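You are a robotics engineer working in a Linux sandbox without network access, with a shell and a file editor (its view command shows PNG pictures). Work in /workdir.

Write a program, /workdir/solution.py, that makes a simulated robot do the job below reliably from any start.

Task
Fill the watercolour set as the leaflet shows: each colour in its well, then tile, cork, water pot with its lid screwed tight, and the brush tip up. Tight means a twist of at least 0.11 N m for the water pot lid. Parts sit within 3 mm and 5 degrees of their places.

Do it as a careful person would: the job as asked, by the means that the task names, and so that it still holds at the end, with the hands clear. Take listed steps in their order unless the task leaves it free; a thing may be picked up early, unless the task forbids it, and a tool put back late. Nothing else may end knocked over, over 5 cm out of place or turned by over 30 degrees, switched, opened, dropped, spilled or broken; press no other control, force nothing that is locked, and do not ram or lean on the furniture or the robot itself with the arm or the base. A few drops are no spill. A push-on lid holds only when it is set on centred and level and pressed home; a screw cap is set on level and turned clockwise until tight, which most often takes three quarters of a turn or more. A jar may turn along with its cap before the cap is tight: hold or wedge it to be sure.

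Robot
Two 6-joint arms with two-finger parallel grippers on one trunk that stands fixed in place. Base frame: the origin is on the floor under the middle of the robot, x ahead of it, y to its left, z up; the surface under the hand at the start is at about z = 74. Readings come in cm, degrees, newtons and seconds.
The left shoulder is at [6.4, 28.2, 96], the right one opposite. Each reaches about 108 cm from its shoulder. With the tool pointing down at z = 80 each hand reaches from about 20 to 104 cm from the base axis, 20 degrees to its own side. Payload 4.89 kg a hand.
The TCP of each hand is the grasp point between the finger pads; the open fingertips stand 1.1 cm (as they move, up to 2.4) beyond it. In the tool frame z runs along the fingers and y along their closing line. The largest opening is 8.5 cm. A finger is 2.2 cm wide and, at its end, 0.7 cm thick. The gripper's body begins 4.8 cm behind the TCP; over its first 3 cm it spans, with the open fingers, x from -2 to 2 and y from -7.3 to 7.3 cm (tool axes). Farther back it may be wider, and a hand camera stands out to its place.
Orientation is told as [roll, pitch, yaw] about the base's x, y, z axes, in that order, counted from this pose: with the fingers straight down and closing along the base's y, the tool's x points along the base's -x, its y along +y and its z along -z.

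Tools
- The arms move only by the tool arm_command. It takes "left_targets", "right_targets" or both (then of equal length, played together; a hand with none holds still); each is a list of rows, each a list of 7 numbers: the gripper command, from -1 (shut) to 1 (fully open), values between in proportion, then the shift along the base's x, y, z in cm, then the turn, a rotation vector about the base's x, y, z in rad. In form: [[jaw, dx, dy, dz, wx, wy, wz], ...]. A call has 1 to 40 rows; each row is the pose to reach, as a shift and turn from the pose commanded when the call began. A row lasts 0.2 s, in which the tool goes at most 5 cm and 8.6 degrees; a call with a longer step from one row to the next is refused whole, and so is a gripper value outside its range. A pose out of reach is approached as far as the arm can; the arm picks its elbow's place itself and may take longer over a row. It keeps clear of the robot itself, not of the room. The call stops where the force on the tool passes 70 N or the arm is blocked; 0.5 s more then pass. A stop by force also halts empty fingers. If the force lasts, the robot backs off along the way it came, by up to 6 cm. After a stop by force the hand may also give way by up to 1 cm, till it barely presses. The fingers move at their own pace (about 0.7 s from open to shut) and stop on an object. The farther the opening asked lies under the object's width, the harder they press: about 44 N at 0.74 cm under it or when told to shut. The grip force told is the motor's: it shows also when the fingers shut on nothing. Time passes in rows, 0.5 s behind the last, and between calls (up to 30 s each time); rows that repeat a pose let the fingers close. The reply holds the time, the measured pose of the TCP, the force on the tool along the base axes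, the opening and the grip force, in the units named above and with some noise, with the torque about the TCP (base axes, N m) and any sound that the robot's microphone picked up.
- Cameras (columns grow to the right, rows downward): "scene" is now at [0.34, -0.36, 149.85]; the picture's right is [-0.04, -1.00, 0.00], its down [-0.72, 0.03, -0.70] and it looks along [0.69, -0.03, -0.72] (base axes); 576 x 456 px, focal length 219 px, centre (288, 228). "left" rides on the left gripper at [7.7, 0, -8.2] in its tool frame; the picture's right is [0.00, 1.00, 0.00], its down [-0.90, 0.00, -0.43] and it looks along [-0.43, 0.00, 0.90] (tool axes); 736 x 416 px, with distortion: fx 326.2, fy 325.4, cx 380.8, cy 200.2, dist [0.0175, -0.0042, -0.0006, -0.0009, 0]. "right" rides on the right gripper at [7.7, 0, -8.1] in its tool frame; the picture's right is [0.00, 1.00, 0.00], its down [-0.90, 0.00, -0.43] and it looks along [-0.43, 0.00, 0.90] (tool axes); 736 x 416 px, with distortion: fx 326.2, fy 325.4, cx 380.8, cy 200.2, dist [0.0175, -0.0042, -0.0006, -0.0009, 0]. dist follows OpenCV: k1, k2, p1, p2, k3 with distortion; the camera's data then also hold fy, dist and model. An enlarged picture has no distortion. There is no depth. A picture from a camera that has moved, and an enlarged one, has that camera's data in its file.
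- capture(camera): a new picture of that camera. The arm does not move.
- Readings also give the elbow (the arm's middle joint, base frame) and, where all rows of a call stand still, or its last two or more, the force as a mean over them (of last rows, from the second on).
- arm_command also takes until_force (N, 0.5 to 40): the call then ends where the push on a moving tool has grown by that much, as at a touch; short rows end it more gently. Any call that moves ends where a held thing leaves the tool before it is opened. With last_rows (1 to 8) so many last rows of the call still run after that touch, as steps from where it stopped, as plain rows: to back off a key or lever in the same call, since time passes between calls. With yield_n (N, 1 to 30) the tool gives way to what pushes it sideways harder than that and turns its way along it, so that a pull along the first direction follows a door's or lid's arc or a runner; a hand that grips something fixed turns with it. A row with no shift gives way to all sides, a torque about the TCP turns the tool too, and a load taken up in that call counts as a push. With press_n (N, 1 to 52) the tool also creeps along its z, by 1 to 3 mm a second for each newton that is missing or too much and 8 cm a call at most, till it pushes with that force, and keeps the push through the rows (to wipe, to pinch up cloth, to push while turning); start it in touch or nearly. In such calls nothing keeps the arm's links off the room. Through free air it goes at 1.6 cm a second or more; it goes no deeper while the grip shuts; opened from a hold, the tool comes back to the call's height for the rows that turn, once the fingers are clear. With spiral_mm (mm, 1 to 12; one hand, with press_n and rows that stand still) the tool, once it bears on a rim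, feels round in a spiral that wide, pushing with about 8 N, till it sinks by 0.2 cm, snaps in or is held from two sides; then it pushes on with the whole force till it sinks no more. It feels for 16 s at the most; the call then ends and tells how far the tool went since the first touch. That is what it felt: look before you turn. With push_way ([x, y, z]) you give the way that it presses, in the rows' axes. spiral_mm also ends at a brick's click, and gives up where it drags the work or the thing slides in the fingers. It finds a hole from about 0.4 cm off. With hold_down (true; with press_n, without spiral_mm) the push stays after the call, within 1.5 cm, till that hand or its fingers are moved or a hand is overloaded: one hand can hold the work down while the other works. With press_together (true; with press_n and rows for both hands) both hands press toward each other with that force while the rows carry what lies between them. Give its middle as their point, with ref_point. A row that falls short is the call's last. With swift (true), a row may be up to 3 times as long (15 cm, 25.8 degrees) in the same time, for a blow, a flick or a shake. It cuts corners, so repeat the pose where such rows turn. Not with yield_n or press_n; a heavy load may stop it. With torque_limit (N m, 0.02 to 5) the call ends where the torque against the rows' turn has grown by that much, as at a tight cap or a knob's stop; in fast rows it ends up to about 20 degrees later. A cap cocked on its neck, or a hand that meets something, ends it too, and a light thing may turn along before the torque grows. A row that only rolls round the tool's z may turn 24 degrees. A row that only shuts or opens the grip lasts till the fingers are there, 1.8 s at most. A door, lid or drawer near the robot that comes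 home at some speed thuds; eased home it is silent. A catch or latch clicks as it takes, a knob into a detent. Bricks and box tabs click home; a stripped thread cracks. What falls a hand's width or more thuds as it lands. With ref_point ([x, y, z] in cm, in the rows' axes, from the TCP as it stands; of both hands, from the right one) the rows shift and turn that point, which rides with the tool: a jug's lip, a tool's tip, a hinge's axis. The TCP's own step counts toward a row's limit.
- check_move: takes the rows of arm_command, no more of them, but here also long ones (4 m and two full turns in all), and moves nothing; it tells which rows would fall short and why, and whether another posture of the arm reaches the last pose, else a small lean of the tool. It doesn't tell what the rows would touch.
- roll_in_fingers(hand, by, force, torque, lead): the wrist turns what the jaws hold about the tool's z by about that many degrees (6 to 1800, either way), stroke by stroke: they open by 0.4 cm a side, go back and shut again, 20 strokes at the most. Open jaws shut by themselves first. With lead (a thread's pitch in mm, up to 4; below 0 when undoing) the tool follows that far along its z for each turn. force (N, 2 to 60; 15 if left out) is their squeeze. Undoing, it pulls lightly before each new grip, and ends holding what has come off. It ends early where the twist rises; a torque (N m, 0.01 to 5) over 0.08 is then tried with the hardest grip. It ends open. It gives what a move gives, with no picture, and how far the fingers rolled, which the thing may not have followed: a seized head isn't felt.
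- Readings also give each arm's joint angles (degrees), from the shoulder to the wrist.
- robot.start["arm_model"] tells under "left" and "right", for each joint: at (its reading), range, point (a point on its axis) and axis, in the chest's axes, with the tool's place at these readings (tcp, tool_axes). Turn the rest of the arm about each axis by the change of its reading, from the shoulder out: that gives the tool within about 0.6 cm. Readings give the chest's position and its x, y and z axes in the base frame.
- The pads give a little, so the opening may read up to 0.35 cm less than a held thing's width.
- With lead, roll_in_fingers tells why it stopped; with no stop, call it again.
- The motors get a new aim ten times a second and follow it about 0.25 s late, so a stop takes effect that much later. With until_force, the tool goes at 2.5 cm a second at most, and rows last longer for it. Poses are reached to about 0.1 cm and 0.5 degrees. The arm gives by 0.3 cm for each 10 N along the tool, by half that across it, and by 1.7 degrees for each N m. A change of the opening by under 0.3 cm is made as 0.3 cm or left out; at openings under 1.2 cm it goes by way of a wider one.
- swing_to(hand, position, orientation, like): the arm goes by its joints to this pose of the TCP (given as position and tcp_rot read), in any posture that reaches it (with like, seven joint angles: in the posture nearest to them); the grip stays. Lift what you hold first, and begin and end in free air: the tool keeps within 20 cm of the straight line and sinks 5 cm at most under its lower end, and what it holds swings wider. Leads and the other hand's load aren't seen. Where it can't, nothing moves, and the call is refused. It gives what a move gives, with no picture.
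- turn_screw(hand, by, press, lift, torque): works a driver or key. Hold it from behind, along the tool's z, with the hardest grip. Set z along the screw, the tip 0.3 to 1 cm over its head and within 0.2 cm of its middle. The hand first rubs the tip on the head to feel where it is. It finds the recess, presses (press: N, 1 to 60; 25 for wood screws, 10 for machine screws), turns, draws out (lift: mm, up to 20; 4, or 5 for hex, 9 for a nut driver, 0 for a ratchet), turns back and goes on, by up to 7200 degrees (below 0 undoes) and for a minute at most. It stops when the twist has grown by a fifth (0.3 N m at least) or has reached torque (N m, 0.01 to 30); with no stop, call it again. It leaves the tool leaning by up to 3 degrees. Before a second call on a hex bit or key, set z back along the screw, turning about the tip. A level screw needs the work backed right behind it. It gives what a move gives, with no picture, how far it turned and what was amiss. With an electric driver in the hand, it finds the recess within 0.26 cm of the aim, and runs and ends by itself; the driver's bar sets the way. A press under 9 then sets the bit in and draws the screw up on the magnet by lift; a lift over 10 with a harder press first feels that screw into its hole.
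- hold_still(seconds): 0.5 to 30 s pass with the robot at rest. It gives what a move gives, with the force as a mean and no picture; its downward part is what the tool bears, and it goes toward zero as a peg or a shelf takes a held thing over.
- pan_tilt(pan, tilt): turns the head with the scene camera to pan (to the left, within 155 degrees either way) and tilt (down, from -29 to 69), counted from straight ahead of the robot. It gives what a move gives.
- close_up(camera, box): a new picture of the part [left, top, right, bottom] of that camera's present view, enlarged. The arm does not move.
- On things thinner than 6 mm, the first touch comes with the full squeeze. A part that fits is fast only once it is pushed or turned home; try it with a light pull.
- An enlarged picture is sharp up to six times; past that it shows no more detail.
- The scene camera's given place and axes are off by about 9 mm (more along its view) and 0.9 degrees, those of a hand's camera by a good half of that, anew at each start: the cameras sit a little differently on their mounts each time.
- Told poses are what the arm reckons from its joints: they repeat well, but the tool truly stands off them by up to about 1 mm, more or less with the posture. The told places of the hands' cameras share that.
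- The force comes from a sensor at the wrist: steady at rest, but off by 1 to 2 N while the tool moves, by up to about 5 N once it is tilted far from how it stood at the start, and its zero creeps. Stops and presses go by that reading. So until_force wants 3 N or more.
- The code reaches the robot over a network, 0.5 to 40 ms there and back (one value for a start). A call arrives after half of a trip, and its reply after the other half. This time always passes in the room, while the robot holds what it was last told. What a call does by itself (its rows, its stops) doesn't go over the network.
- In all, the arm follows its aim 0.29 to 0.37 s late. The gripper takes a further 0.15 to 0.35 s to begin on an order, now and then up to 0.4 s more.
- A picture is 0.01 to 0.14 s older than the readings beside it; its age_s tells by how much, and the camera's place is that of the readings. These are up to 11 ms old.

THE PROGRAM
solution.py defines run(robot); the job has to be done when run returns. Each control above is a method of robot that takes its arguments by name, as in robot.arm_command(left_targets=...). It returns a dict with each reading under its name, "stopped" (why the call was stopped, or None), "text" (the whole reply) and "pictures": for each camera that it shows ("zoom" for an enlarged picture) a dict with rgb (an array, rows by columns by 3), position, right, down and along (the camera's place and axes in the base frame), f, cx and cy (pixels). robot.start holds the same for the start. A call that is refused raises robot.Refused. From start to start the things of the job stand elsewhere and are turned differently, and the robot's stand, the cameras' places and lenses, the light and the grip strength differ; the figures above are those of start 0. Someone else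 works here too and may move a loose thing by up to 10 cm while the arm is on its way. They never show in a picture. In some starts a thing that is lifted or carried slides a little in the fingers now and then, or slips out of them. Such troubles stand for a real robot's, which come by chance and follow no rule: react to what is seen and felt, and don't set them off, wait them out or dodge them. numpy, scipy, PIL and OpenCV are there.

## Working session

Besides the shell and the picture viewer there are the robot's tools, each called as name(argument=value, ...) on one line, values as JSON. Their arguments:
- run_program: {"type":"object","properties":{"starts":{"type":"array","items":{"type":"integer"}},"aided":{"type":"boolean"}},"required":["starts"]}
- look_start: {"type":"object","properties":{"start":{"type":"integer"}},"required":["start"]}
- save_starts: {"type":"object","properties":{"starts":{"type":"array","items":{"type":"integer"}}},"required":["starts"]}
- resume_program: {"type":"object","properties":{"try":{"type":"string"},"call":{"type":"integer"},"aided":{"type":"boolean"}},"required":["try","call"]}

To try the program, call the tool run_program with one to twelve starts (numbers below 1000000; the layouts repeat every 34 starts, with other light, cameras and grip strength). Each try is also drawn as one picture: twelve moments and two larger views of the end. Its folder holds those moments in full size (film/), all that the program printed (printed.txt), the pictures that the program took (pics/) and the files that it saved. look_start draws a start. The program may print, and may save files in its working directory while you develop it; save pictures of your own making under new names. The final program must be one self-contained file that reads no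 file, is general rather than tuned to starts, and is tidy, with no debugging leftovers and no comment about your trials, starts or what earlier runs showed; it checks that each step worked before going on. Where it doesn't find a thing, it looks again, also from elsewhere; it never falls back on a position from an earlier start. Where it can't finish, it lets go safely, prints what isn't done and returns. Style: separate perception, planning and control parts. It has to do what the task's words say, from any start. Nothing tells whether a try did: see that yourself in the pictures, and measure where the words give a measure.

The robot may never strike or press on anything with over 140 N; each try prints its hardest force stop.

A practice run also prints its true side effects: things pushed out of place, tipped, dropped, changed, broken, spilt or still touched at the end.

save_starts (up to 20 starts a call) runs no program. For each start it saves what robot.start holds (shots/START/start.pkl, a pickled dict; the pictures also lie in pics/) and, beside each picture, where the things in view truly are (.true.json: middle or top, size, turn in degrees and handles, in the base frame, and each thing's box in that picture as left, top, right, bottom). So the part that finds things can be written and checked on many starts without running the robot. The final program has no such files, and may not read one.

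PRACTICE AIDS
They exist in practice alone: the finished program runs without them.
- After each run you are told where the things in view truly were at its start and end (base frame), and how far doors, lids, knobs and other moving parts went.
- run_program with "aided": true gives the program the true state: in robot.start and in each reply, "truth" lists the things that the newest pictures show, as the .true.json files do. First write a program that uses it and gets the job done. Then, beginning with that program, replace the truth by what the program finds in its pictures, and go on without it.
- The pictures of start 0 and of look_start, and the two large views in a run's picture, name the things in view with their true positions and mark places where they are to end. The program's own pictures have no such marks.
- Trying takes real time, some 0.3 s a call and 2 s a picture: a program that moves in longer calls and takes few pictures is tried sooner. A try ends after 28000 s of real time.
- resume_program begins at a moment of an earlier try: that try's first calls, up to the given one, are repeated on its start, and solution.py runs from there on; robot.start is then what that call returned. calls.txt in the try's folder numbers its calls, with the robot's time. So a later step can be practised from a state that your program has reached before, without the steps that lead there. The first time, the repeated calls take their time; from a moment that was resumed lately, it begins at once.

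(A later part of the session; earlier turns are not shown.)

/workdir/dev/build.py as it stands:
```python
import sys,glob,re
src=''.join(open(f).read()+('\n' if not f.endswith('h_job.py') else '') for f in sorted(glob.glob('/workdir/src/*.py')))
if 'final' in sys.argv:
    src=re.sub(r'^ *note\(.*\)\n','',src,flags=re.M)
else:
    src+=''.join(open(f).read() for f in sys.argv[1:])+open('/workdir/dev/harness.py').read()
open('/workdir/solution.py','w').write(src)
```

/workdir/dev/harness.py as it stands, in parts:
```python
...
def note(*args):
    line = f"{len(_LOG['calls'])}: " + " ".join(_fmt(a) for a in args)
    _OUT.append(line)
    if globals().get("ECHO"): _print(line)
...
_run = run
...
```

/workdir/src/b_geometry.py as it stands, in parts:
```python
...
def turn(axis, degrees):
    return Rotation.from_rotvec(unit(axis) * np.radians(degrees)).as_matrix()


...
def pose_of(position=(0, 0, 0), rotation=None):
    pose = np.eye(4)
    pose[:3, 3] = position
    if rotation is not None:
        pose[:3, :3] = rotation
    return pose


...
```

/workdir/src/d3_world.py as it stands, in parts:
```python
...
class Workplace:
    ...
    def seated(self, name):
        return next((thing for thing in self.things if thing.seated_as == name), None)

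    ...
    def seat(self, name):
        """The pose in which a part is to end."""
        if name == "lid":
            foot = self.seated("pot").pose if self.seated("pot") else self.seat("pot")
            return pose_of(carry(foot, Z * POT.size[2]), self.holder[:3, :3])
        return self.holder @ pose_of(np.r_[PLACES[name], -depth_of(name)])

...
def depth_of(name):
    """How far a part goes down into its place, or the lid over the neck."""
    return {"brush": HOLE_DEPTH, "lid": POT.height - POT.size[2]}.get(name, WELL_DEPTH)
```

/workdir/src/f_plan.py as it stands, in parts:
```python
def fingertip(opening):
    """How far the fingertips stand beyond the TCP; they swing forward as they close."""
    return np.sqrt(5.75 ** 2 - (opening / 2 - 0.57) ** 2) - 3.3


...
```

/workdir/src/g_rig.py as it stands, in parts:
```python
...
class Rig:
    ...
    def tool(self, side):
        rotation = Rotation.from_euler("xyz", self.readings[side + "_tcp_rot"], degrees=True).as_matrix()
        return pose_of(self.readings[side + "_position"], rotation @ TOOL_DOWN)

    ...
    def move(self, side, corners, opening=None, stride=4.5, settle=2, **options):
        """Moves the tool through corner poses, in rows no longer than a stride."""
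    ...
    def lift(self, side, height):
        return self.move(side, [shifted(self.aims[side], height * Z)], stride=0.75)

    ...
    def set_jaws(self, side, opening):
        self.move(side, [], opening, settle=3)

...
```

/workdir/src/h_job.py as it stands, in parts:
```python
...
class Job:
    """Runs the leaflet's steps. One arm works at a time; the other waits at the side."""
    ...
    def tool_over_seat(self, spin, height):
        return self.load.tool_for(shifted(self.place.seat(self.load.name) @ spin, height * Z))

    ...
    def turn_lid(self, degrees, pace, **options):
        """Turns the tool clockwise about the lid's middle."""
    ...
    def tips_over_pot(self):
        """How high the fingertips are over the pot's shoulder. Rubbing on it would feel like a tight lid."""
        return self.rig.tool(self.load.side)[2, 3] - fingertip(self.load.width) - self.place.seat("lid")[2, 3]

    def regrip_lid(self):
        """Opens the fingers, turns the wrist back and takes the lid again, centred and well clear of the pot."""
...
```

```bash
cd /workdir; cat src/d3_world.py; grep -n "def fit_on_pot" -A22 src/d1_fit.py; cat dev/lidh.py dev/t55.py
```

```text
# --------------------------------------------------------------------------------------
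# What is known about the workplace
# --------------------------------------------------------------------------------------

class Thing:
    """A part: its shape and pose, the name of its place once it sits there, and what has been learnt of it."""

    def __init__(self, shape, pose, support):
        self.shape, self.pose, self.support = shape, pose, support
        self.seated_as = None
        self.paint_notes, self.paint_hint = [], np.full(len(PAINTS), 8.0)
        self.doubts, self.inspected = 0, False

    def boxes(self):
        return [box.moved(self.pose) for box in self.shape.boxes]

    def upright(self):
        return self.pose[2, 2] > 0.75

    def note_paint(self, view, close):
        """Notes how badly each paint explains a picture. Paint seen from the side says little; a sure note that
        gainsays the earlier ones replaces them."""
        colour = paint_of(view, self.pose) if self.shape is PAN else None
        if colour is None:
            return
        if not self.upright():
            self.paint_notes, self.paint_hint = [], np.minimum(paint_misfits(colour, 0.35), 12)
            return
        weight, gain_spread = (1.0, 0.07) if close else (0.6, 0.12)
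        misfits = weight * np.minimum(paint_misfits(colour, gain_spread), 25)
        earlier = self.paint_misfits()
        if close and (earlier + misfits).min() > earlier.min() + misfits.min() + 10:
            self.paint_notes = []
        self.paint_notes.append(misfits)

    def paint_misfits(self):
        """The likeliest paint's mean misfit, and for the others what all notes together hold against them."""
        if not self.paint_notes:
            return self.paint_hint
        total = np.sum(self.paint_notes, axis=0)
        return total - total.min() * (1 - 1 / len(self.paint_notes))

    def misfit(self, name):
        """How badly the named paint explains what was seen."""
        return self.paint_misfits()[list(PAINTS).index(name)] if name in PAINTS else 0.0

    def distrust(self):
        """How likely it is that a mere pattern of edges was taken for a part."""
        toppled = self.shape is not BRUSH and not self.upright()
        return 5 * self.doubts + 30 * max(0, 0.9 - self.support) + 3 * toppled

    def certain(self):
        least = 0.68 if self.upright() or self.shape is BRUSH else 0.8
        return self.inspected or (self.support > least and not self.doubts)


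class Workplace:
    """The board with the furniture around it, the holder and the parts; also the sightings and grips that failed."""

    def __init__(self, board, holder):
        self.board, self.holder = board, holder
        self.things, self.unnamed, self.clutter = [], [], []
        self.refuted, self.shunned = [], []

    @property
    def table_height(self):
        return self.board[2, 3] - BOARD_SIZE[2]

    def leaflet(self):
        """The leaflet leans back behind the board's far edge."""
        foot = self.board @ pose_of((17.1, 0, -0.35), turn(Y, 30))
        return Box.between((0, -21, -1), (6, 21, 30)).moved(foot)

    def furniture(self):
        drop = -BOARD_SIZE[2]
        table, wall = Box.between((-60, -90, drop - 20), (60, 90, drop)), Box.between((33, -90, drop), (60, 90, 90))
        brush_rest = [Box.between((10.7, y - 0.42, 0), (12.9, y + 0.42, 1.1)) for y in (-1.5, 4.6)]
        fixed = [box.moved(self.board) for box in [table, wall, BOARD.body] + brush_rest]
        return fixed + [self.leaflet()] + self.clutter

    def obstacles(self, without=None):
        boxes = [box for thing in self.things if thing is not without for box in thing.boxes()]
        return self.furniture() + [HOLDER.body.moved(self.holder)] + boxes

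    def ground(self, point):
        """The height of the surface under a point, or None where no part can lie."""
        x, y, _ = carry(inverse(self.board), point)
        if not (-42 < x < 27 and abs(y) < 58) or (x > 17.5 and abs(y) < 21):
            return None
        tops = [thing.pose[2, 3] + thing.shape.height for thing in self.things
                if thing.seated_as and thing.shape is not BRUSH
                and np.all(np.abs(carry(inverse(thing.pose), point)[:2]) < thing.shape.body.half[:2] + 0.9)]
        if tops:
            return max(tops)
        for slab, pose in ((HOLDER, self.holder), (BOARD, self.board)):
            if np.all(np.abs(carry(inverse(pose), point)[:2]) < slab.body.half[:2]):
                return pose[2, 3]
        return self.table_height

    def screens_around(self, thing):
        """Boxes of what stands near a thing and may hide it."""
        middle = middle_of(thing.shape, thing.pose)
        near = [other for other in self.things
                if other is not thing and 1.5 < np.linalg.norm(middle_of(other.shape, other.pose) - middle) < 14]
        return [box.grown(0.1) for other in near for box in other.boxes()] + [HOLDER.body.moved(self.holder)]

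    def seated(self, name):
        return next((thing for thing in self.things if thing.seated_as == name), None)

    def wanted(self, shape):
        """The names of the parts of a shape that aren't in their places yet."""
        return [name for name in STEPS if SHAPES[name] is shape and not self.seated(name)]

    def naming(self):
        """The loose thing that is likeliest to be each wanted part. The paints are shared out all at once."""
        found = {}
        for shape in KINDS:
            names = self.wanted(shape)
            things = [thing for thing in self.things if thing.shape is shape and not thing.seated_as]
            costs = np.reshape([thing.misfit(name) + thing.distrust() for thing in things for name in names],
                               (len(things), len(names)))
            found.update((names[column], things[row]) for row, column in zip(*linear_sum_assignment(costs)))
        return found

    def missing(self, names):
        """Those of the named parts that haven't been seen anywhere beyond much doubt."""
        naming = self.naming()
        return [name for name in names if not self.seated(name) and not (name in naming and naming[name].certain())]

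    def rival(self, name):
        """A pan not yet inspected that is taken for a paint which the named pan might show as well; or None."""
        naming = self.naming()
        thing = naming[name]
        if name not in PAINTS or not thing.upright():
            return None
        return next((other for paint, other in naming.items() if paint in PAINTS and not other.inspected
                     and thing.misfit(paint) < thing.misfit(name) + 12), None)

    def add(self, things):
        """Takes in newly seen things. No more are named than the set has parts; the others are kept in reserve."""
        known = self.things + self.unnamed
        for thing in things:
            thing.doubts = sum(other.shape is thing.shape and overlap(thing, other) for other in self.refuted)
            same = [other for other in known
                    if other.shape is thing.shape and not other.seated_as and overlap(thing, other)]
            if all(thing.distrust() < other.distrust() - 1.5 and not other.inspected for other in same):
                known = [other for other in known if other not in same] + [thing]
        self.things = known
        likeliest = list(self.naming().values())
        self.things = [thing for thing in known if thing.seated_as or thing in likeliest]
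        self.unnamed = [thing for thing in known if thing not in self.things]

    def refute(self, thing):
        """Forgets a thing that a close look didn't bear out, and remembers where that was."""
        self.things.remove(thing)
        self.refuted.append(thing)
        self.add([])

    def misses_at(self, thing):
        """How many grips have failed near a thing."""
        return sum(thing.shape.body.moved(thing.pose).distance(tool[:3, 3]) < 4.0 for tool in self.shunned)

    def support_of(self, thing, view):
        """How well a picture bears out that a thing is where it was; 1 if it doesn't show that spot."""
        fit = fit_pose(thing.shape, thing.pose, [view], 0.3, leeway(0.15, 1.5, rise=0.08), self.screens_around(thing))
        return fit.support if fit.supports else 1.0

    def is_seated(self, shape, pose):
        """Whether a shape at a pose is one of the parts that are in their places already."""
        return any(np.linalg.norm(middle_of(shape, thing.pose) - middle_of(shape, pose)) < 0.8
                   for thing in self.things if thing.seated_as and thing.shape is shape)

    def seat(self, name):
        """The pose in which a part is to end."""
        if name == "lid":
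            foot = self.seated("pot").pose if self.seated("pot") else self.seat("pot")
            return pose_of(carry(foot, Z * POT.size[2]), self.holder[:3, :3])
        return self.holder @ pose_of(np.r_[PLACES[name], -depth_of(name)])

    def sits(self, thing, name):
        seat = self.seat(name)
        distance, angle = gap_between(nearest_likeness(thing.shape, thing.pose, seat), seat)
        return distance < 0.25 and angle < 4.0

    def filled_holder(self):
        back = inverse(self.holder)
        return HOLDER.bearing([(thing.shape, back @ thing.pose) for thing in self.things if thing.seated_as])

    def move_holder(self, pose):
        level = levelled(pose)
        for thing in self.things:
            if thing.seated_as:
                thing.pose = level @ inverse(self.holder) @ thing.pose
        self.holder = level


def depth_of(name):
    """How far a part goes down into its place, or the lid over the neck."""
    return {"brush": HOLE_DEPTH, "lid": POT.height - POT.size[2]}.get(name, WELL_DEPTH)
209:def fit_on_pot(view, pot):
210-    """The fit of the lid on the axis of a pot that stands near a pose, and its height over the pot's shoulder."""
211-    lid = LID.body.moved(shifted(pot, (POT.size[2] + 0.2) * Z)).grown(0.25 * Z)
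212-    pot = fit_pose(POT, pot, [view], 0.15, leeway(0.1, 0.1, spin=1.0, rise=0.005), [lid]).pose
213-    seat = shifted(levelled(pot), POT.size[2] * Z)
214-    fits = [fit_pose(LID, shifted(seat, rise * Z), [view], 0.3, leeway(0.005, 0.1, rise=1.0)) for rise in (0, 0.4, 0.8)]
215-    best = max(fits, key=lambda fit: fit.support)
216-    return best, (best.pose - seat)[2, 3]
217-
218-
219-def edge_support(view, shape, pose, screens=()):
220-    """The share of a shape's edge points that lie on an edge of the picture, and their number."""
221-    edges = view.edges_of(shape, pose, screens)
222-    if len(edges.points) == 0:
223-        return 0.0, 0
224-    tolerance = max(1.0, 0.04 * view.scale(edges.points.mean(axis=0)))
225-    match = Matches(view, edges, 1.5 * tolerance)
226-    return float(np.mean(match.weights * (np.abs(match.offsets) < tolerance))), len(edges.points)
"lid height over the pot's shoulder, from the last overview, relative to the filled holder in the same picture"
import sys,glob,json,cv2,numpy as np
sys.path.insert(0,'/workdir/dev')
from lib2 import *
for run in sys.argv[1:]:
  out=[]
  for d in sorted(glob.glob(f'/workdir/runs/{run}_*')):
    fs=sorted(glob.glob(d+'/pics/*.png'),key=lambda f:int(f.split('/')[-1].split('_')[0]))
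    i=max(k for k,f in enumerate(fs) if f.endswith('_scene.png'))
    def load(f):
        j=json.load(open(f[:-4]+'.json')); j['rgb']=cv2.imread(f)[...,::-1].copy(); return j
    s=load(fs[i]); parts=[load(f) for f in fs[i+1:]]; k=parts[0]['f']/s['f']
    whole=dict(s,f=s['f']*k,cx=s['cx']*k,cy=s['cy']*k,rgb=np.zeros((int(456*k),int(576*k),3),np.uint8))
    for p in parts: paste(p,whole)
    v=View(whole,'scene',np.eye(4))
    w=Workplace(np.eye(4),np.eye(4)); slab=HOLDER.bearing([(SHAPES[n],w.seat(n)) for n in STEPS if n not in('lid','brush')])
    h=max((fit_pose(slab,find_slab(v,slab,np.array([70,-15,HOLDER_TOP+dz]),(16,14),[-3,0,3,177,180,183]).pose,[v],.15,leeway(2,3)) for dz in(0,2,-2)),key=lambda f:f.support)
    seat=h.pose@w.seat('lid')
    pot=fit_pose(POT,h.pose@w.seat('pot'),[v],.15,leeway(.1,.1,spin=1,rise=.005),[b.moved(seat).grown(.15) for b in LID.boxes]).pose
    seat=pose_of(carry(pot,Z*POT.size[2]),seat[:3,:3])
    f=fit_pose(LID,seat,[v],.3,leeway(.005,.1,rise=1.0))
    out.append(f"{d.split('start')[-1]}:{10*(f.pose-seat)[2,3]:+.1f}mm({f.support:.2f})")
  print(run,*out)
import glob,pickle,re,sys,numpy as np
for d in sorted(sum((glob.glob(f'/workdir/runs/{r}_*') for r in sys.argv[1:]),[])):
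    L=pickle.load(open(d+'/log.pkl','rb'))['calls']; N=open(d+'/notes.txt').read()
    tw=[(int(a),float(b)) for a,b in re.findall(r'^(\d+): twist (\S+)',N,flags=re.M)]
    if not tw: continue
    side='right' if 'right_targets' in L[tw[0][0]-1][1] else 'left'
    hz=float(re.search(r'holder \[\S+\s+\S+ (\S+)\] \S+ board',N).group(1))
    def tips(i): return 10*(L[i-1][2][side+'_position'][2]-2.23-(hz+2.3))
    print(d[-13:].replace('_start',' '),side[0],'grip',L[tw[0][0]-1][2][side+'_grasp_force'],f'z0 {tips(tw[0][0]-1):.1f}|',' '.join(f'{round(100*t)}@{tips(i):.1f}' for i,t in tw))
```

```bash
cd /workdir; cat > dev/x8.py <<'E'

# stress test: only pot and lid, with a fault
MAX_CALLS = 420
FAULT = "A"
def experiment(robot):
    names = ["pot", "lid"]
    Job.undone = lambda self: [n for n in names if not (self.place and self.place.seated(n))]
    todo = [FAULT]
    plain_screw, plain_lower = Job.screw_lid, Job.lower
    def screw(self):
        rig, load = self.rig, self.load
        if todo and todo[0] == "A":
            todo.pop()
            lid = rig.tool(load.side) @ load.in_hand
            rig.set_jaws(load.side, load.width + 1.2)
            rig.lift(load.side, 0.8)
            goal = rig.aims[load.side].copy()
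            goal[2, 3] = self.place.seat("lid")[2, 3] + 0.38 + fingertip(load.width)
            rig.move(load.side, [goal], stride=0.3)
            rig.set_jaws(load.side, load.width - SQUEEZE)
            note("PRINT FAULT A", self.tips_over_pot())
        if todo and todo[0] == "C":
            todo.pop()
            side = load.side
            self.regrip_lid()
            self.turn_lid(100, 3.0, press_n=LID_PRESS, torque_limit=0.8 * LID_TWIST)
            note("PRINT FAULT C", self.tips_over_pot())
            return
        plain_screw(self)
    def lower(self, spin):
        if todo and todo[0] == "B" and self.load.name == "lid":
            todo.pop()
            self.load.in_hand = self.load.in_hand @ pose_of(rotation=turn(X, 8.0))
            self.rig.move(self.load.side, [self.tool_over_seat(spin, depth_of("lid") + 1.0)], stride=0.5)
            note("PRINT FAULT B")
        return plain_lower(self, spin)
    Job.screw_lid, Job.lower = screw, lower
    _run(robot)
E
python3 dev/build.py dev/x8.py
```

```text
(no output)
```

run_program(starts=[2001,2002,2003,2004])

```text
start 2001: the program ran to its end; ended at 210 s after 114 calls; force stops 0; side effects: none; picture: runs/036_start2001/film.png
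truly, at the start (base frame, cm): pan holder middle [59.6, -12.0, 76.0], turned -90.0 degrees; yellow paint pan middle [52.2, -31.0, 75.7], turned 95.0 degrees; orange paint pan middle [54.6, 30.8, 74.8], turned 173.0 degrees; red paint pan middle [55.1, -53.2, 75.4], turned 146.0 degrees; pink paint pan middle [37.3, 2.9, 74.8], turned -100.0 degrees; purple paint pan middle [36.2, -27.3, 74.8], turned 6.0 degrees; blue paint pan middle [46.3, 26.1, 75.2], turned 176.0 degrees; teal paint pan middle [65.7, 6.9, 75.7], turned -48.0 degrees; green paint pan middle [49.4, -48.5, 75.7], turned 18.0 degrees; brown paint pan middle [62.1, 17.5, 75.7], turned 129.0 degrees; beige paint pan middle [66.8, -38.3, 75.7], turned -125.0 degrees; grey paint pan middle [76.5, -30.4, 75.7], turned 142.0 degrees; black paint pan middle [55.8, 17.5, 75.7], turned 165.0 degrees; mixing tile middle [74.8, 17.7, 75.7], turned 7.0 degrees; cork dabbing block middle [75.7, 6.0, 76.0], turned -51.0 degrees; square water pot middle [76.0, -49.7, 76.9], turned 65.0 degrees
truly, at the end (base frame, cm): pan holder middle [59.6, -11.9, 76.0], turned -90.0 degrees; yellow paint pan middle [52.2, -31.0, 75.7], turned 95.0 degrees; orange paint pan middle [54.6, 30.8, 74.8], turned 173.0 degrees; red paint pan middle [55.1, -53.2, 75.4], turned 146.0 degrees; pink paint pan middle [37.3, 2.9, 74.8], turned -100.0 degrees; purple paint pan middle [36.2, -27.3, 74.8], turned 6.0 degrees; blue paint pan middle [46.3, 26.1, 75.2], turned 176.0 degrees; teal paint pan middle [65.7, 6.9, 75.7], turned -48.0 degrees; green paint pan middle [49.4, -48.5, 75.7], turned 18.0 degrees; brown paint pan middle [62.1, 17.5, 75.7], turned 129.0 degrees; beige paint pan middle [66.8, -38.3, 75.7], turned -125.0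 degrees; grey paint pan middle [76.5, -30.4, 75.7], turned 142.0 degrees; black paint pan middle [55.8, 17.5, 75.7], turned 165.0 degrees; mixing tile middle [74.8, 17.7, 75.7], turned 7.0 degrees; cork dabbing block middle [75.7, 6.0, 76.0], turned -51.0 degrees; square water pot middle [54.0, -18.5, 78.4], turned 89.0 degrees
The set is filled.
real 175 cpu 16

start 2002: the program ran to its end; ended at 231 s after 111 calls; force stops 0; side effects: none; picture: runs/036_start2002/film.png
truly, at the start (base frame, cm): pan holder middle [79.6, -7.0, 76.0], turned -90.0 degrees; yellow paint pan middle [73.7, -43.6, 75.7], turned -68.0 degrees; orange paint pan middle [99.7, 17.2, 75.2], turned -1.0 degrees; red paint pan middle [88.8, -32.8, 75.7], turned -149.0 degrees; pink paint pan middle [76.5, 13.0, 75.7], turned 107.0 degrees; purple paint pan middle [57.3, -24.1, 74.8], turned -9.0 degrees; blue paint pan middle [70.0, 26.4, 75.7], turned -104.0 degrees; teal paint pan middle [85.0, 11.5, 75.7], turned 138.0 degrees; green paint pan middle [66.1, -38.7, 74.8], turned 6.0 degrees; brown paint pan middle [89.5, 33.6, 75.5], turned 45.0 degrees; beige paint pan middle [87.2, -46.0, 75.7], turned -172.0 degrees; grey paint pan middle [94.2, -26.4, 75.7], turned -11.0 degrees; black paint pan middle [77.9, 22.3, 75.7], turned 104.0 degrees; mixing tile middle [95.9, 27.7, 75.7], turned -86.0 degrees; cork dabbing block middle [93.9, -19.3, 76.0], turned 157.0 degrees; square water pot middle [98.3, -35.9, 76.9], turned 14.0 degrees
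truly, at the end (base frame, cm): pan holder middle [79.6, -7.2, 76.0], turned -90.0 degrees; yellow paint pan middle [73.7, -43.6, 75.7], turned -68.0 degrees; orange paint pan middle [99.8, 17.2, 75.2], turned 0.0 degrees; red paint pan middle [88.8, -32.8, 75.7], turned -149.0 degrees; pink paint pan middle [76.5, 13.0, 75.7], turned 107.0 degrees; purple paint pan middle [57.3, -24.1, 74.8], turned -9.0 degrees; blue paint pan middle [70.0, 26.4, 75.7], turned -104.0 degrees; teal paint pan middle [85.0, 11.5, 75.7], turned 138.0 degrees; green paint pan middle [66.1, -38.7, 74.8], turned 6.0 degrees; brown paint pan middle [89.5, 33.6, 75.5], turned 45.0 degrees; beige paint pan middle [87.2, -46.0, 75.7], turned -172.0 degrees; grey paint pan middle [94.2, -26.4, 75.7], turned -11.0 degrees; black paint pan middle [77.9, 22.3, 75.7], turned 104.0 degrees; mixing tile middle [95.9, 27.7, 75.7], turned -86.0 degrees; cork dabbing block middle [93.9, -19.3, 76.0], turned 157.0 degrees; square water pot middle [74.0, -13.9, 78.4], turned -1.0 degrees
The set is filled.
real 195 cpu 15

start 2003: the program ran to its end; ended at 208 s after 100 calls; force stops 0; side effects: none; picture: runs/036_start2003/film.png
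truly, at the start (base frame, cm): pan holder middle [74.6, -12.0, 76.0], turned -90.0 degrees; yellow paint pan middle [64.7, -37.0, 75.7], turned 128.0 degrees; orange paint pan middle [92.1, 19.1, 75.7], turned 124.0 degrees; red paint pan middle [84.6, -49.9, 75.7], turned -27.0 degrees; pink paint pan middle [51.7, 0.9, 74.8], turned 6.0 degrees; purple paint pan middle [51.5, -33.0, 74.8], turned 16.0 degrees; blue paint pan middle [69.3, 24.0, 75.7], turned 179.0 degrees; teal paint pan middle [88.1, -2.5, 75.7], turned -38.0 degrees; green paint pan middle [56.6, -26.4, 74.8], turned -115.0 degrees; brown paint pan middle [74.8, 19.3, 75.7], turned 19.0 degrees; beige paint pan middle [73.7, -54.7, 74.8], turned -9.0 degrees; grey paint pan middle [90.6, -25.7, 75.7], turned -179.0 degrees; black paint pan middle [64.5, 13.0, 75.7], turned -25.0 degrees; mixing tile middle [82.5, 23.1, 75.7], turned 87.0 degrees; cork dabbing block middle [86.7, 10.8, 76.0], turned 91.0 degrees; square water pot middle [94.7, -45.0, 76.7], turned 117.0 degrees
truly, at the end (base frame, cm): pan holder middle [74.6, -12.0, 76.0], turned -90.0 degrees; yellow paint pan middle [64.7, -37.0, 75.7], turned 128.0 degrees; orange paint pan middle [92.1, 19.1, 75.7], turned 124.0 degrees; red paint pan middle [84.6, -49.9, 75.7], turned -27.0 degrees; pink paint pan middle [51.7, 0.9, 74.8], turned 6.0 degrees; purple paint pan middle [51.5, -33.0, 74.8], turned 16.0 degrees; blue paint pan middle [69.3, 24.0, 75.7], turned 179.0 degrees; teal paint pan middle [88.1, -2.5, 75.7], turned -38.0 degrees; green paint pan middle [56.6, -26.4, 74.8], turned -115.0 degrees; brown paint pan middle [74.8, 19.3, 75.7], turned 19.0 degrees; beige paint pan middle [73.7, -54.7, 74.8], turned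 -9.0 degrees; grey paint pan middle [90.6, -25.7, 75.7], turned -179.0 degrees; black paint pan middle [64.5, 13.0, 75.7], turned -25.0 degrees; mixing tile middle [82.5, 23.1, 75.7], turned 88.0 degrees; cork dabbing block middle [86.7, 10.8, 76.0], turned 91.0 degrees; square water pot middle [69.0, -18.6, 78.4], turned 89.0 degrees
The set is filled.
real 170 cpu 15

start 2004: the program ran to its end; ended at 279 s after 142 calls; force stops 0; side effects: none; picture: runs/036_start2004/film.png
truly, at the start (base frame, cm): pan holder middle [79.6, -12.0, 76.0], turned -90.0 degrees; yellow paint pan middle [70.3, -37.0, 75.7], turned -57.0 degrees; orange paint pan middle [81.3, 26.3, 75.7], turned -155.0 degrees; red paint pan middle [88.9, -46.5, 75.7], turned 131.0 degrees; pink paint pan middle [65.0, -1.6, 74.8], turned 129.0 degrees; purple paint pan middle [58.1, -25.7, 74.8], turned -106.0 degrees; blue paint pan middle [75.5, 21.8, 75.7], turned -55.0 degrees; teal paint pan middle [80.6, 8.0, 75.7], turned -94.0 degrees; green paint pan middle [52.1, -34.1, 74.8], turned 106.0 degrees; brown paint pan middle [81.9, 19.0, 75.7], turned -172.0 degrees; beige paint pan middle [86.3, -40.1, 75.7], turned 71.0 degrees; grey paint pan middle [93.2, -26.2, 75.7], turned 65.0 degrees; black paint pan middle [72.0, 29.3, 75.2], turned 93.0 degrees; mixing tile middle [93.6, 23.5, 75.7], turned -64.0 degrees; cork dabbing block middle [93.8, 10.1, 76.0], turned -173.0 degrees; square water pot middle [76.1, -54.8, 76.0], turned 85.0 degrees
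truly, at the end (base frame, cm): pan holder middle [79.6, -12.0, 76.0], turned -90.0 degrees; yellow paint pan middle [70.3, -37.0, 75.7], turned -57.0 degrees; orange paint pan middle [81.3, 26.3, 75.7], turned -155.0 degrees; red paint pan middle [88.9, -46.5, 75.7], turned 131.0 degrees; pink paint pan middle [65.0, -1.6, 74.8], turned 129.0 degrees; purple paint pan middle [58.1, -25.7, 74.8], turned -106.0 degrees; blue paint pan middle [75.5, 21.8, 75.7], turned -55.0 degrees; teal paint pan middle [80.6, 8.0, 75.7], turned -94.0 degrees; green paint pan middle [52.1, -34.1, 74.8], turned 106.0 degrees; brown paint pan middle [81.9, 19.0, 75.7], turned -172.0 degrees; beige paint pan middle [86.3, -40.1, 75.7], turned 71.0 degrees; grey paint pan middle [93.2, -26.2, 75.7], turned 65.0 degrees; black paint pan middle [72.0, 29.3, 75.2], turned 92.0 degrees; mixing tile middle [93.6, 23.5, 75.7], turned -64.0 degrees; cork dabbing block middle [93.8, 10.1, 76.0], turned -173.0 degrees; square water pot middle [74.0, -18.6, 78.4], turned 89.0 degrees
pot: the hand didn't arrive (stopped in row 18 (right hand): the held thing left the tool; the commanded pose is now the measured one); looking again
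The set is filled.
real 225 cpu 27
```

```bash
cd /workdir; for d in runs/036_*; do echo $d; sed -n '/FAULT/,$p' $d/notes.txt | cut -c1-200 | grep -v "  text" | tail -32; done; python3 dev/lidh.py 036
```

```text
runs/036_start2001
75: PRINT FAULT A 0.38
76: stroke <54.0,-18.4,81.9 h-160 z[-0.02, -0.02, -1.0]> [-0.20 -1.20 3.50] 0.01 0.26
80: stroke <54.0,-18.3,82.3 h-19 z[-0.0, 0.0, -1.0]> [0.40 0.10 1.10] 0.00 0.63
81: stroke <54.1,-18.4,82.2 h-133 z[0.0, 0.0, -1.0]> [-0.80 0.50 3.10] 0.00 0.52
82: stroke <54.0,-18.6,82.1 h112 z[0.0, -0.0, -1.0]> [-0.60 0.90 3.60] 0.00 0.46
83: stroke <54.0,-18.6,82.1 h53 z[-0.0, 0.0, -1.0]> [0.40 0.20 3.10] 0.01 0.38
88: stroke <54.1,-18.5,82.3 h-18 z[-0.0, -0.01, -1.0]> [0.20 0.70 0.70] 0.00 0.67
89: stroke <54.0,-18.5,82.3 h-133 z[-0.01, 0.01, -1.0]> [-0.40 -1.00 3.60] 0.07 0.58
91: twist 0.12 [-1.80 -1.00 10.80] <54.0,-18.5,82.2 h-143 z[-0.01, 0.01, -1.0]> 0.56
92: twist 0.15 [-1.90 -0.60 11.10] <54.0,-18.5,82.2 h-144 z[-0.01, 0.01, -1.0]> 0.56
93: twist 0.16 [-2.40 -1.30 13.40] <54.0,-18.5,82.2 h-145 z[-0.01, 0.01, -1.0]> 0.56
94: twist 0.06 [-2.70 -1.10 12.90] <54.0,-18.5,82.2 h-146 z[-0.0, 0.01, -1.0]> 0.56
95: twist 0.18 [-2.50 -1.30 12.60] <54.0,-18.5,82.2 h-147 z[-0.0, 0.01, -1.0]> 0.56
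96: twist 0.20 [-1.90 -0.90 10.80] <54.0,-18.5,82.2 h-148 z[-0.0, 0.01, -1.0]> 0.56
97: twist 0.19 [-1.80 -0.90 11.00] <54.0,-18.5,82.2 h-149 z[-0.0, 0.01, -1.0]> 0.56
97: held twist [0.18 0.20 0.19]
101: lid height 0.94 0.98 0.05
114: seen []
114: dropped [[pan(58.70,-0.91,78.05 h179 t173) 0.73] [pan(72.56,3.84,76.60 h-84 t33) 0.55] [pan(52.50,-51.23,76.24 h39 t88) 0.64] [tile(72.30,17.14,79.49 h-74 t95) 0.60]] explained 1 2
114: PRINT The set is filled.
runs/036_start2002
79: PRINT FAULT A 0.43
80: stroke <74.1,-13.8,82.0 h-161 z[-0.05, -0.03, -1.0]> [-0.10 -0.90 4.00] 0.02 0.31
84: stroke <74.0,-13.8,82.2 h-18 z[-0.0, 0.0, -1.0]> [-0.20 -0.30 0.50] 0.00 0.58
85: stroke <74.0,-13.9,82.1 h-133 z[0.0, 0.0, -1.0]> [-0.60 -0.10 5.00] 0.03 0.47
86: stroke <73.9,-13.9,82.0 h112 z[-0.0, -0.0, -1.0]> [-0.10 0.90 3.50] 0.03 0.38
87: stroke <74.0,-13.9,82.0 h54 z[-0.0, -0.0, -1.0]> [-0.40 0.20 5.70] 0.02 0.33
92: stroke <74.0,-13.9,82.4 h-18 z[0.0, 0.0, -1.0]> [0.00 0.40 0.70] 0.00 0.76
93: stroke <74.0,-13.9,82.3 h-133 z[-0.0, 0.0, -1.0]> [-3.00 0.20 3.90] 0.08 0.64
95: twist 0.09 [-2.30 -0.70 10.50] <74.0,-13.9,82.3 h-148 z[-0.0, 0.0, -1.0]> 0.62
96: twist 0.17 [-2.90 -0.90 10.70] <74.0,-13.9,82.3 h-149 z[-0.0, 0.0, -1.0]> 0.62
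97: twist 0.17 [-3.40 -1.40 12.90] <74.0,-13.9,82.3 h-150 z[-0.0, 0.0, -1.0]> 0.62
98: twist 0.17 [-2.80 -0.80 11.20] <74.0,-13.9,82.3 h-151 z[-0.0, 0.0, -1.0]> 0.62
99: twist 0.18 [-3.40 -1.30 13.20] <74.0,-13.9,82.3 h-152 z[-0.0, 0.0, -1.0]> 0.61
100: twist 0.18 [-2.70 -1.50 11.00] <74.0,-13.9,82.3 h-153 z[-0.0, 0.0, -1.0]> 0.62
100: held twist [0.17 0.18 0.18]
104: lid height 0.95 0.95 0.02
111: gone pan(66.13,-38.80,74.76 h-84 t0)
111: seen [[green pan(65.94,-38.70,74.82 h-84 t1) 0.59 0.80]]
111: dropped [[tile(95.58,14.54,78.40 h128 t33) 0.61] [pan(95.44,-24.18,76.81 h36 t32) 0.56] [pan(100.22,-62.64,75.46 h-113 t159) 0.60]] explained 1 2
111: PRINT The set is filled.
runs/036_start2003
71: PRINT FAULT A 0.41
72: stroke <69.1,-18.6,81.9 h-160 z[-0.01, -0.0, -1.0]> [0.20 -1.10 3.50] 0.01 0.31
76: stroke <69.0,-18.7,82.2 h-21 z[-0.0, -0.0, -1.0]> [0.10 0.10 1.20] 0.00 0.59
77: stroke <69.0,-18.8,82.1 h-136 z[0.0, 0.0, -1.0]> [-1.00 0.50 3.50] 0.03 0.47
78: stroke <69.0,-18.7,82.0 h109 z[0.0, 0.0, -1.0]> [-0.20 0.10 3.90] 0.03 0.38
79: stroke <69.0,-18.7,81.9 h51 z[0.0, -0.0, -1.0]> [-0.10 -0.60 3.70] 0.02 0.33
84: stroke <69.0,-18.6,82.3 h-21 z[0.0, 0.0, -1.0]> [0.50 -1.10 0.60] 0.00 0.65
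85: stroke <69.1,-18.8,82.2 h-136 z[-0.0, 0.0, -1.0]> [-1.40 1.70 3.80] 0.09 0.54
87: twist 0.17 [-2.70 -0.50 11.90] <69.1,-18.7,82.1 h-151 z[0.0, -0.0, -1.0]> 0.51
88: twist 0.14 [-3.20 -0.70 12.50] <69.1,-18.7,82.1 h-152 z[0.0, -0.0, -1.0]> 0.51
89: twist 0.22 [-3.00 -0.50 9.90] <69.1,-18.7,82.1 h-153 z[0.0, -0.0, -1.0]> 0.52
89: held twist [0.17 0.14 0.22]
93: lid height 0.96 0.99 0.02
100: seen [[blue pan(69.00,23.89,75.85 h89 t2) 0.91 0.66] [black pan(64.45,12.96,75.77 h-114 t2) 0.77 0.35]]
100: dropped [[tile(100.77,-57.13,75.99 h108 t16) 0.65] [pan(89.98,-11.00,77.08 h79 t90) 0.60] [cork(71.19,18.20,77.34 h64 t91) 0.55]] explained 1 2
100: PRINT The set is filled.
runs/036_start2004
111: PRINT FAULT A 0.38
112: stroke <74.0,-18.5,82.0 h-160 z[-0.01, -0.01, -1.0]> [0.80 1.30 4.40] 0.03 0.28
116: stroke <74.0,-18.5,82.4 h-21 z[-0.0, 0.0, -1.0]> [-0.30 -0.70 -0.50] 0.00 0.64
117: stroke <74.0,-18.5,82.3 h-137 z[0.01, 0.0, -1.0]> [1.60 -0.80 2.90] 0.03 0.54
118: stroke <73.9,-18.5,82.2 h108 z[0.0, -0.0, -1.0]> [1.70 -1.40 5.00] 0.02 0.45
119: stroke <74.0,-18.5,82.1 h50 z[-0.0, -0.0, -1.0]> [-0.80 -3.20 3.30] 0.03 0.40
124: stroke <74.0,-18.6,82.5 h-22 z[0.0, 0.0, -1.0]> [0.90 -0.80 1.20] 0.00 0.72
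125: stroke <74.0,-18.6,82.3 h-136 z[0.0, 0.0, -1.0]> [0.40 1.50 3.80] 0.06 0.61
127: twist 0.08 [-1.80 -1.90 12.10] <74.0,-18.6,82.3 h-149 z[0.0, 0.0, -1.0]> 0.59
128: twist 0.15 [-1.70 -1.80 7.70] <74.0,-18.5,82.3 h-150 z[0.0, 0.0, -1.0]> 0.59
129: twist 0.16 [-2.70 -2.30 8.00] <73.9,-18.6,82.3 h-151 z[0.0, 0.0, -1.0]> 0.59
130: twist 0.19 [-1.10 -2.20 5.80] <73.9,-18.6,82.3 h-152 z[0.0, 0.0, -1.0]> 0.59
131: twist 0.19 [-2.00 -1.50 8.40] <73.9,-18.5,82.3 h-153 z[0.0, 0.0, -1.0]> 0.59
131: held twist [0.16 0.19 0.19]
135: lid height 0.92 0.98 0.03
142: seen []
142: dropped [[pan(79.01,18.56,76.20 h-80 t20) 0.58]] explained 1 2
142: PRINT The set is filled.
036 2001:+2.2mm(0.29) 2002:-0.5mm(0.46) 2003:-3.0mm(0.35) 2004:-0.8mm(0.46)
```

```bash
cd /workdir; sed -i 's/^FAULT = .*/FAULT = "C"/' dev/x8.py; python3 dev/build.py dev/x8.py
```

```text
(no output)
```

run_program(starts=[2005,2006,2007,2008])

```text
start 2005: the program ran to its end; ended at 254 s after 140 calls; force stops 0; side effects: none; picture: runs/037_start2005/film.png
truly, at the start (base frame, cm): pan holder middle [69.6, -17.0, 76.0], turned -90.0 degrees; yellow paint pan middle [64.3, -48.2, 75.7], turned 167.0 degrees; orange paint pan middle [87.7, 8.6, 75.7], turned 5.0 degrees; red paint pan middle [74.1, -59.5, 74.8], turned -7.0 degrees; pink paint pan middle [51.6, -1.8, 74.8], turned -73.0 degrees; purple paint pan middle [60.4, -37.7, 75.7], turned 176.0 degrees; blue paint pan middle [65.4, 15.7, 75.7], turned -166.0 degrees; teal paint pan middle [75.4, 1.6, 75.7], turned -162.0 degrees; green paint pan middle [56.4, -51.8, 75.3], turned -165.0 degrees; brown paint pan middle [73.6, 21.7, 75.7], turned 105.0 degrees; beige paint pan middle [74.4, -50.3, 75.7], turned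 -23.0 degrees; grey paint pan middle [85.9, -32.3, 75.7], turned 141.0 degrees; black paint pan middle [67.4, 22.3, 75.7], turned 97.0 degrees; mixing tile middle [73.7, 11.2, 75.7], turned -98.0 degrees; cork dabbing block middle [82.0, 4.8, 76.0], turned -93.0 degrees; square water pot middle [89.5, -52.6, 76.8], turned 70.0 degrees
truly, at the end (base frame, cm): pan holder middle [69.7, -16.9, 76.0], turned -90.0 degrees; yellow paint pan middle [64.3, -48.2, 75.7], turned 167.0 degrees; orange paint pan middle [87.7, 8.6, 75.7], turned 5.0 degrees; red paint pan middle [74.1, -59.5, 74.8], turned -7.0 degrees; pink paint pan middle [51.6, -1.8, 74.8], turned -73.0 degrees; purple paint pan middle [60.4, -37.7, 75.7], turned 176.0 degrees; blue paint pan middle [65.4, 15.7, 75.7], turned -166.0 degrees; teal paint pan middle [75.4, 1.6, 75.7], turned -162.0 degrees; green paint pan middle [56.3, -51.9, 75.3], turned -167.0 degrees; brown paint pan middle [73.6, 21.7, 75.7], turned 105.0 degrees; beige paint pan middle [74.4, -50.3, 75.7], turned -23.0 degrees; grey paint pan middle [85.9, -32.3, 75.7], turned 141.0 degrees; black paint pan middle [67.4, 22.3, 75.7], turned 97.0 degrees; mixing tile middle [73.7, 11.2, 75.7], turned -98.0 degrees; cork dabbing block middle [82.0, 4.8, 76.0], turned -93.0 degrees; square water pot middle [64.1, -23.5, 78.4], turned 89.0 degrees
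lid: the lid isn't screwed home; looking again
The set is filled.
real 220 cpu 23

start 2006: the program ran to its end; ended at 283 s after 141 calls; force stops 0; side effects: none; picture: runs/037_start2006/film.png
truly, at the start (base frame, cm): pan holder middle [79.6, -7.0, 76.0], turned -90.0 degrees; yellow paint pan middle [62.3, -22.1, 74.8], turned -135.0 degrees; orange paint pan middle [70.2, 35.3, 74.8], turned 50.0 degrees; red paint pan middle [66.8, -48.8, 74.8], turned 32.0 degrees; pink paint pan middle [56.4, 3.0, 74.8], turned -101.0 degrees; purple paint pan middle [67.7, -41.3, 75.7], turned 174.0 degrees; blue paint pan middle [66.1, 18.1, 75.3], turned 124.0 degrees; teal paint pan middle [81.9, 13.5, 75.7], turned -82.0 degrees; green paint pan middle [74.8, -39.8, 75.7], turned -178.0 degrees; brown paint pan middle [80.9, 35.3, 74.8], turned -126.0 degrees; beige paint pan middle [87.3, -47.7, 75.5], turned -53.0 degrees; grey paint pan middle [92.7, -18.5, 75.7], turned 75.0 degrees; black paint pan middle [78.7, 27.1, 75.7], turned 4.0 degrees; mixing tile middle [91.8, 26.0, 75.7], turned -112.0 degrees; cork dabbing block middle [91.7, 14.6, 76.0], turned 14.0 degrees; square water pot middle [82.8, -33.2, 76.9], turned -160.0 degrees
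truly, at the end (base frame, cm): pan holder middle [79.6, -7.1, 76.0], turned -90.0 degrees; yellow paint pan middle [62.3, -22.1, 74.8], turned -135.0 degrees; orange paint pan middle [70.2, 35.3, 74.8], turned 50.0 degrees; red paint pan middle [66.8, -48.8, 74.8], turned 32.0 degrees; pink paint pan middle [56.4, 3.0, 74.8], turned -101.0 degrees; purple paint pan middle [67.7, -41.3, 75.7], turned 174.0 degrees; blue paint pan middle [66.1, 18.1, 75.3], turned 123.0 degrees; teal paint pan middle [81.9, 13.5, 75.7], turned -82.0 degrees; green paint pan middle [74.8, -39.8, 75.7], turned -178.0 degrees; brown paint pan middle [80.9, 35.3, 74.8], turned -126.0 degrees; beige paint pan middle [87.3, -47.8, 75.4], turned -54.0 degrees; grey paint pan middle [92.7, -18.5, 75.7], turned 75.0 degrees; black paint pan middle [78.7, 27.1, 75.7], turned 4.0 degrees; mixing tile middle [91.8, 26.0, 75.7], turned -112.0 degrees; cork dabbing block middle [91.7, 14.6, 76.0], turned 14.0 degrees; square water pot middle [74.0, -13.7, 78.4], turned 179.0 degrees
lid: the lid isn't screwed home; looking again
The set is filled.
real 239 cpu 24

start 2007: the program ran to its end; ended at 318 s after 169 calls; force stops 0; side effects: none; picture: runs/037_start2007/film.png
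truly, at the start (base frame, cm): pan holder middle [79.6, -12.0, 76.0], turned -90.0 degrees; yellow paint pan middle [59.3, -23.5, 74.8], turned 144.0 degrees; orange paint pan middle [83.3, 22.2, 75.7], turned -116.0 degrees; red paint pan middle [82.7, -44.0, 75.7], turned -127.0 degrees; pink paint pan middle [66.1, -14.2, 75.3], turned 21.0 degrees; purple paint pan middle [59.8, -37.0, 74.8], turned 145.0 degrees; blue paint pan middle [72.8, 27.1, 75.7], turned -87.0 degrees; teal paint pan middle [94.2, 1.1, 75.7], turned 95.0 degrees; green paint pan middle [61.1, -30.6, 74.8], turned -91.0 degrees; brown paint pan middle [83.1, 30.5, 74.8], turned -127.0 degrees; beige paint pan middle [92.3, -53.2, 75.2], turned -94.0 degrees; grey paint pan middle [85.4, -30.4, 75.7], turned 8.0 degrees; black paint pan middle [72.6, 13.2, 75.7], turned 114.0 degrees; mixing tile middle [96.9, 21.5, 75.7], turned -110.0 degrees; cork dabbing block middle [89.2, 8.4, 76.0], turned 175.0 degrees; square water pot middle [84.2, -53.9, 76.5], turned -92.0 degrees
truly, at the end (base frame, cm): pan holder middle [79.6, -12.0, 76.0], turned -90.0 degrees; yellow paint pan middle [59.3, -23.5, 74.8], turned 144.0 degrees; orange paint pan middle [83.3, 22.2, 75.7], turned -116.0 degrees; red paint pan middle [82.7, -44.0, 75.7], turned -127.0 degrees; pink paint pan middle [66.1, -14.2, 75.3], turned 20.0 degrees; purple paint pan middle [59.8, -37.0, 74.8], turned 145.0 degrees; blue paint pan middle [72.8, 27.1, 75.7], turned -87.0 degrees; teal paint pan middle [94.2, 1.1, 75.7], turned 95.0 degrees; green paint pan middle [61.1, -30.6, 74.8], turned -91.0 degrees; brown paint pan middle [83.1, 30.5, 74.8], turned -127.0 degrees; beige paint pan middle [92.3, -53.2, 75.2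], turned -93.0 degrees; grey paint pan middle [85.4, -30.4, 75.7], turned 8.0 degrees; black paint pan middle [72.6, 13.2, 75.7], turned 114.0 degrees; mixing tile middle [96.9, 21.5, 75.7], turned -110.0 degrees; cork dabbing block middle [89.2, 8.4, 76.0], turned 175.0 degrees; square water pot middle [74.1, -18.6, 78.4], turned -91.0 degrees
lid: the lid isn't screwed home; looking again
The set is filled.
real 260 cpu 33

start 2008: the program ran to its end; ended at 300 s after 160 calls; force stops 0; side effects: none; picture: runs/037_start2008/film.png
truly, at the start (base frame, cm): pan holder middle [74.6, -17.0, 76.0], turned -90.0 degrees; yellow paint pan middle [61.5, -30.8, 75.3], turned -8.0 degrees; orange paint pan middle [86.0, 7.3, 75.7], turned -112.0 degrees; red paint pan middle [92.8, -51.9, 75.7], turned 73.0 degrees; pink paint pan middle [61.8, 7.0, 75.4], turned -78.0 degrees; purple paint pan middle [64.0, -44.8, 75.7], turned 46.0 degrees; blue paint pan middle [61.3, 14.0, 75.3], turned -98.0 degrees; teal paint pan middle [81.3, 1.4, 75.7], turned 15.0 degrees; green paint pan middle [51.2, -38.8, 74.8], turned 130.0 degrees; brown paint pan middle [94.9, 8.7, 75.2], turned -175.0 degrees; beige paint pan middle [85.8, -59.3, 74.8], turned -72.0 degrees; grey paint pan middle [88.7, -35.6, 75.7], turned -132.0 degrees; black paint pan middle [72.4, 24.4, 75.3], turned 57.0 degrees; mixing tile middle [89.7, 16.7, 75.7], turned 173.0 degrees; cork dabbing block middle [89.9, -5.8, 76.0], turned 48.0 degrees; square water pot middle [76.9, -59.2, 76.6], turned -32.0 degrees
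truly, at the end (base frame, cm): pan holder middle [74.6, -17.0, 76.0], turned -90.0 degrees; yellow paint pan middle [61.4, -30.7, 75.2], turned -6.0 degrees; orange paint pan middle [86.0, 7.3, 75.7], turned -112.0 degrees; red paint pan middle [92.8, -51.9, 75.7], turned 73.0 degrees; pink paint pan middle [61.8, 7.0, 75.4], turned -79.0 degrees; purple paint pan middle [64.0, -44.8, 75.7], turned 46.0 degrees; blue paint pan middle [61.3, 14.0, 75.3], turned -97.0 degrees; teal paint pan middle [81.3, 1.4, 75.7], turned 15.0 degrees; green paint pan middle [51.2, -38.8, 74.8], turned 130.0 degrees; brown paint pan middle [94.9, 8.7, 75.2], turned -176.0 degrees; beige paint pan middle [85.8, -59.3, 74.8], turned -72.0 degrees; grey paint pan middle [88.7, -35.6, 75.7], turned -132.0 degrees; black paint pan middle [72.4, 24.4, 75.3], turned 58.0 degrees; mixing tile middle [89.7, 16.7, 75.7], turned 173.0 degrees; cork dabbing block middle [89.9, -5.8, 76.0], turned 48.0 degrees; square water pot middle [69.0, -23.6, 78.4], turned -1.0 degrees
lid: the lid isn't screwed home; looking again
The set is filled.
real 244 cpu 31
```

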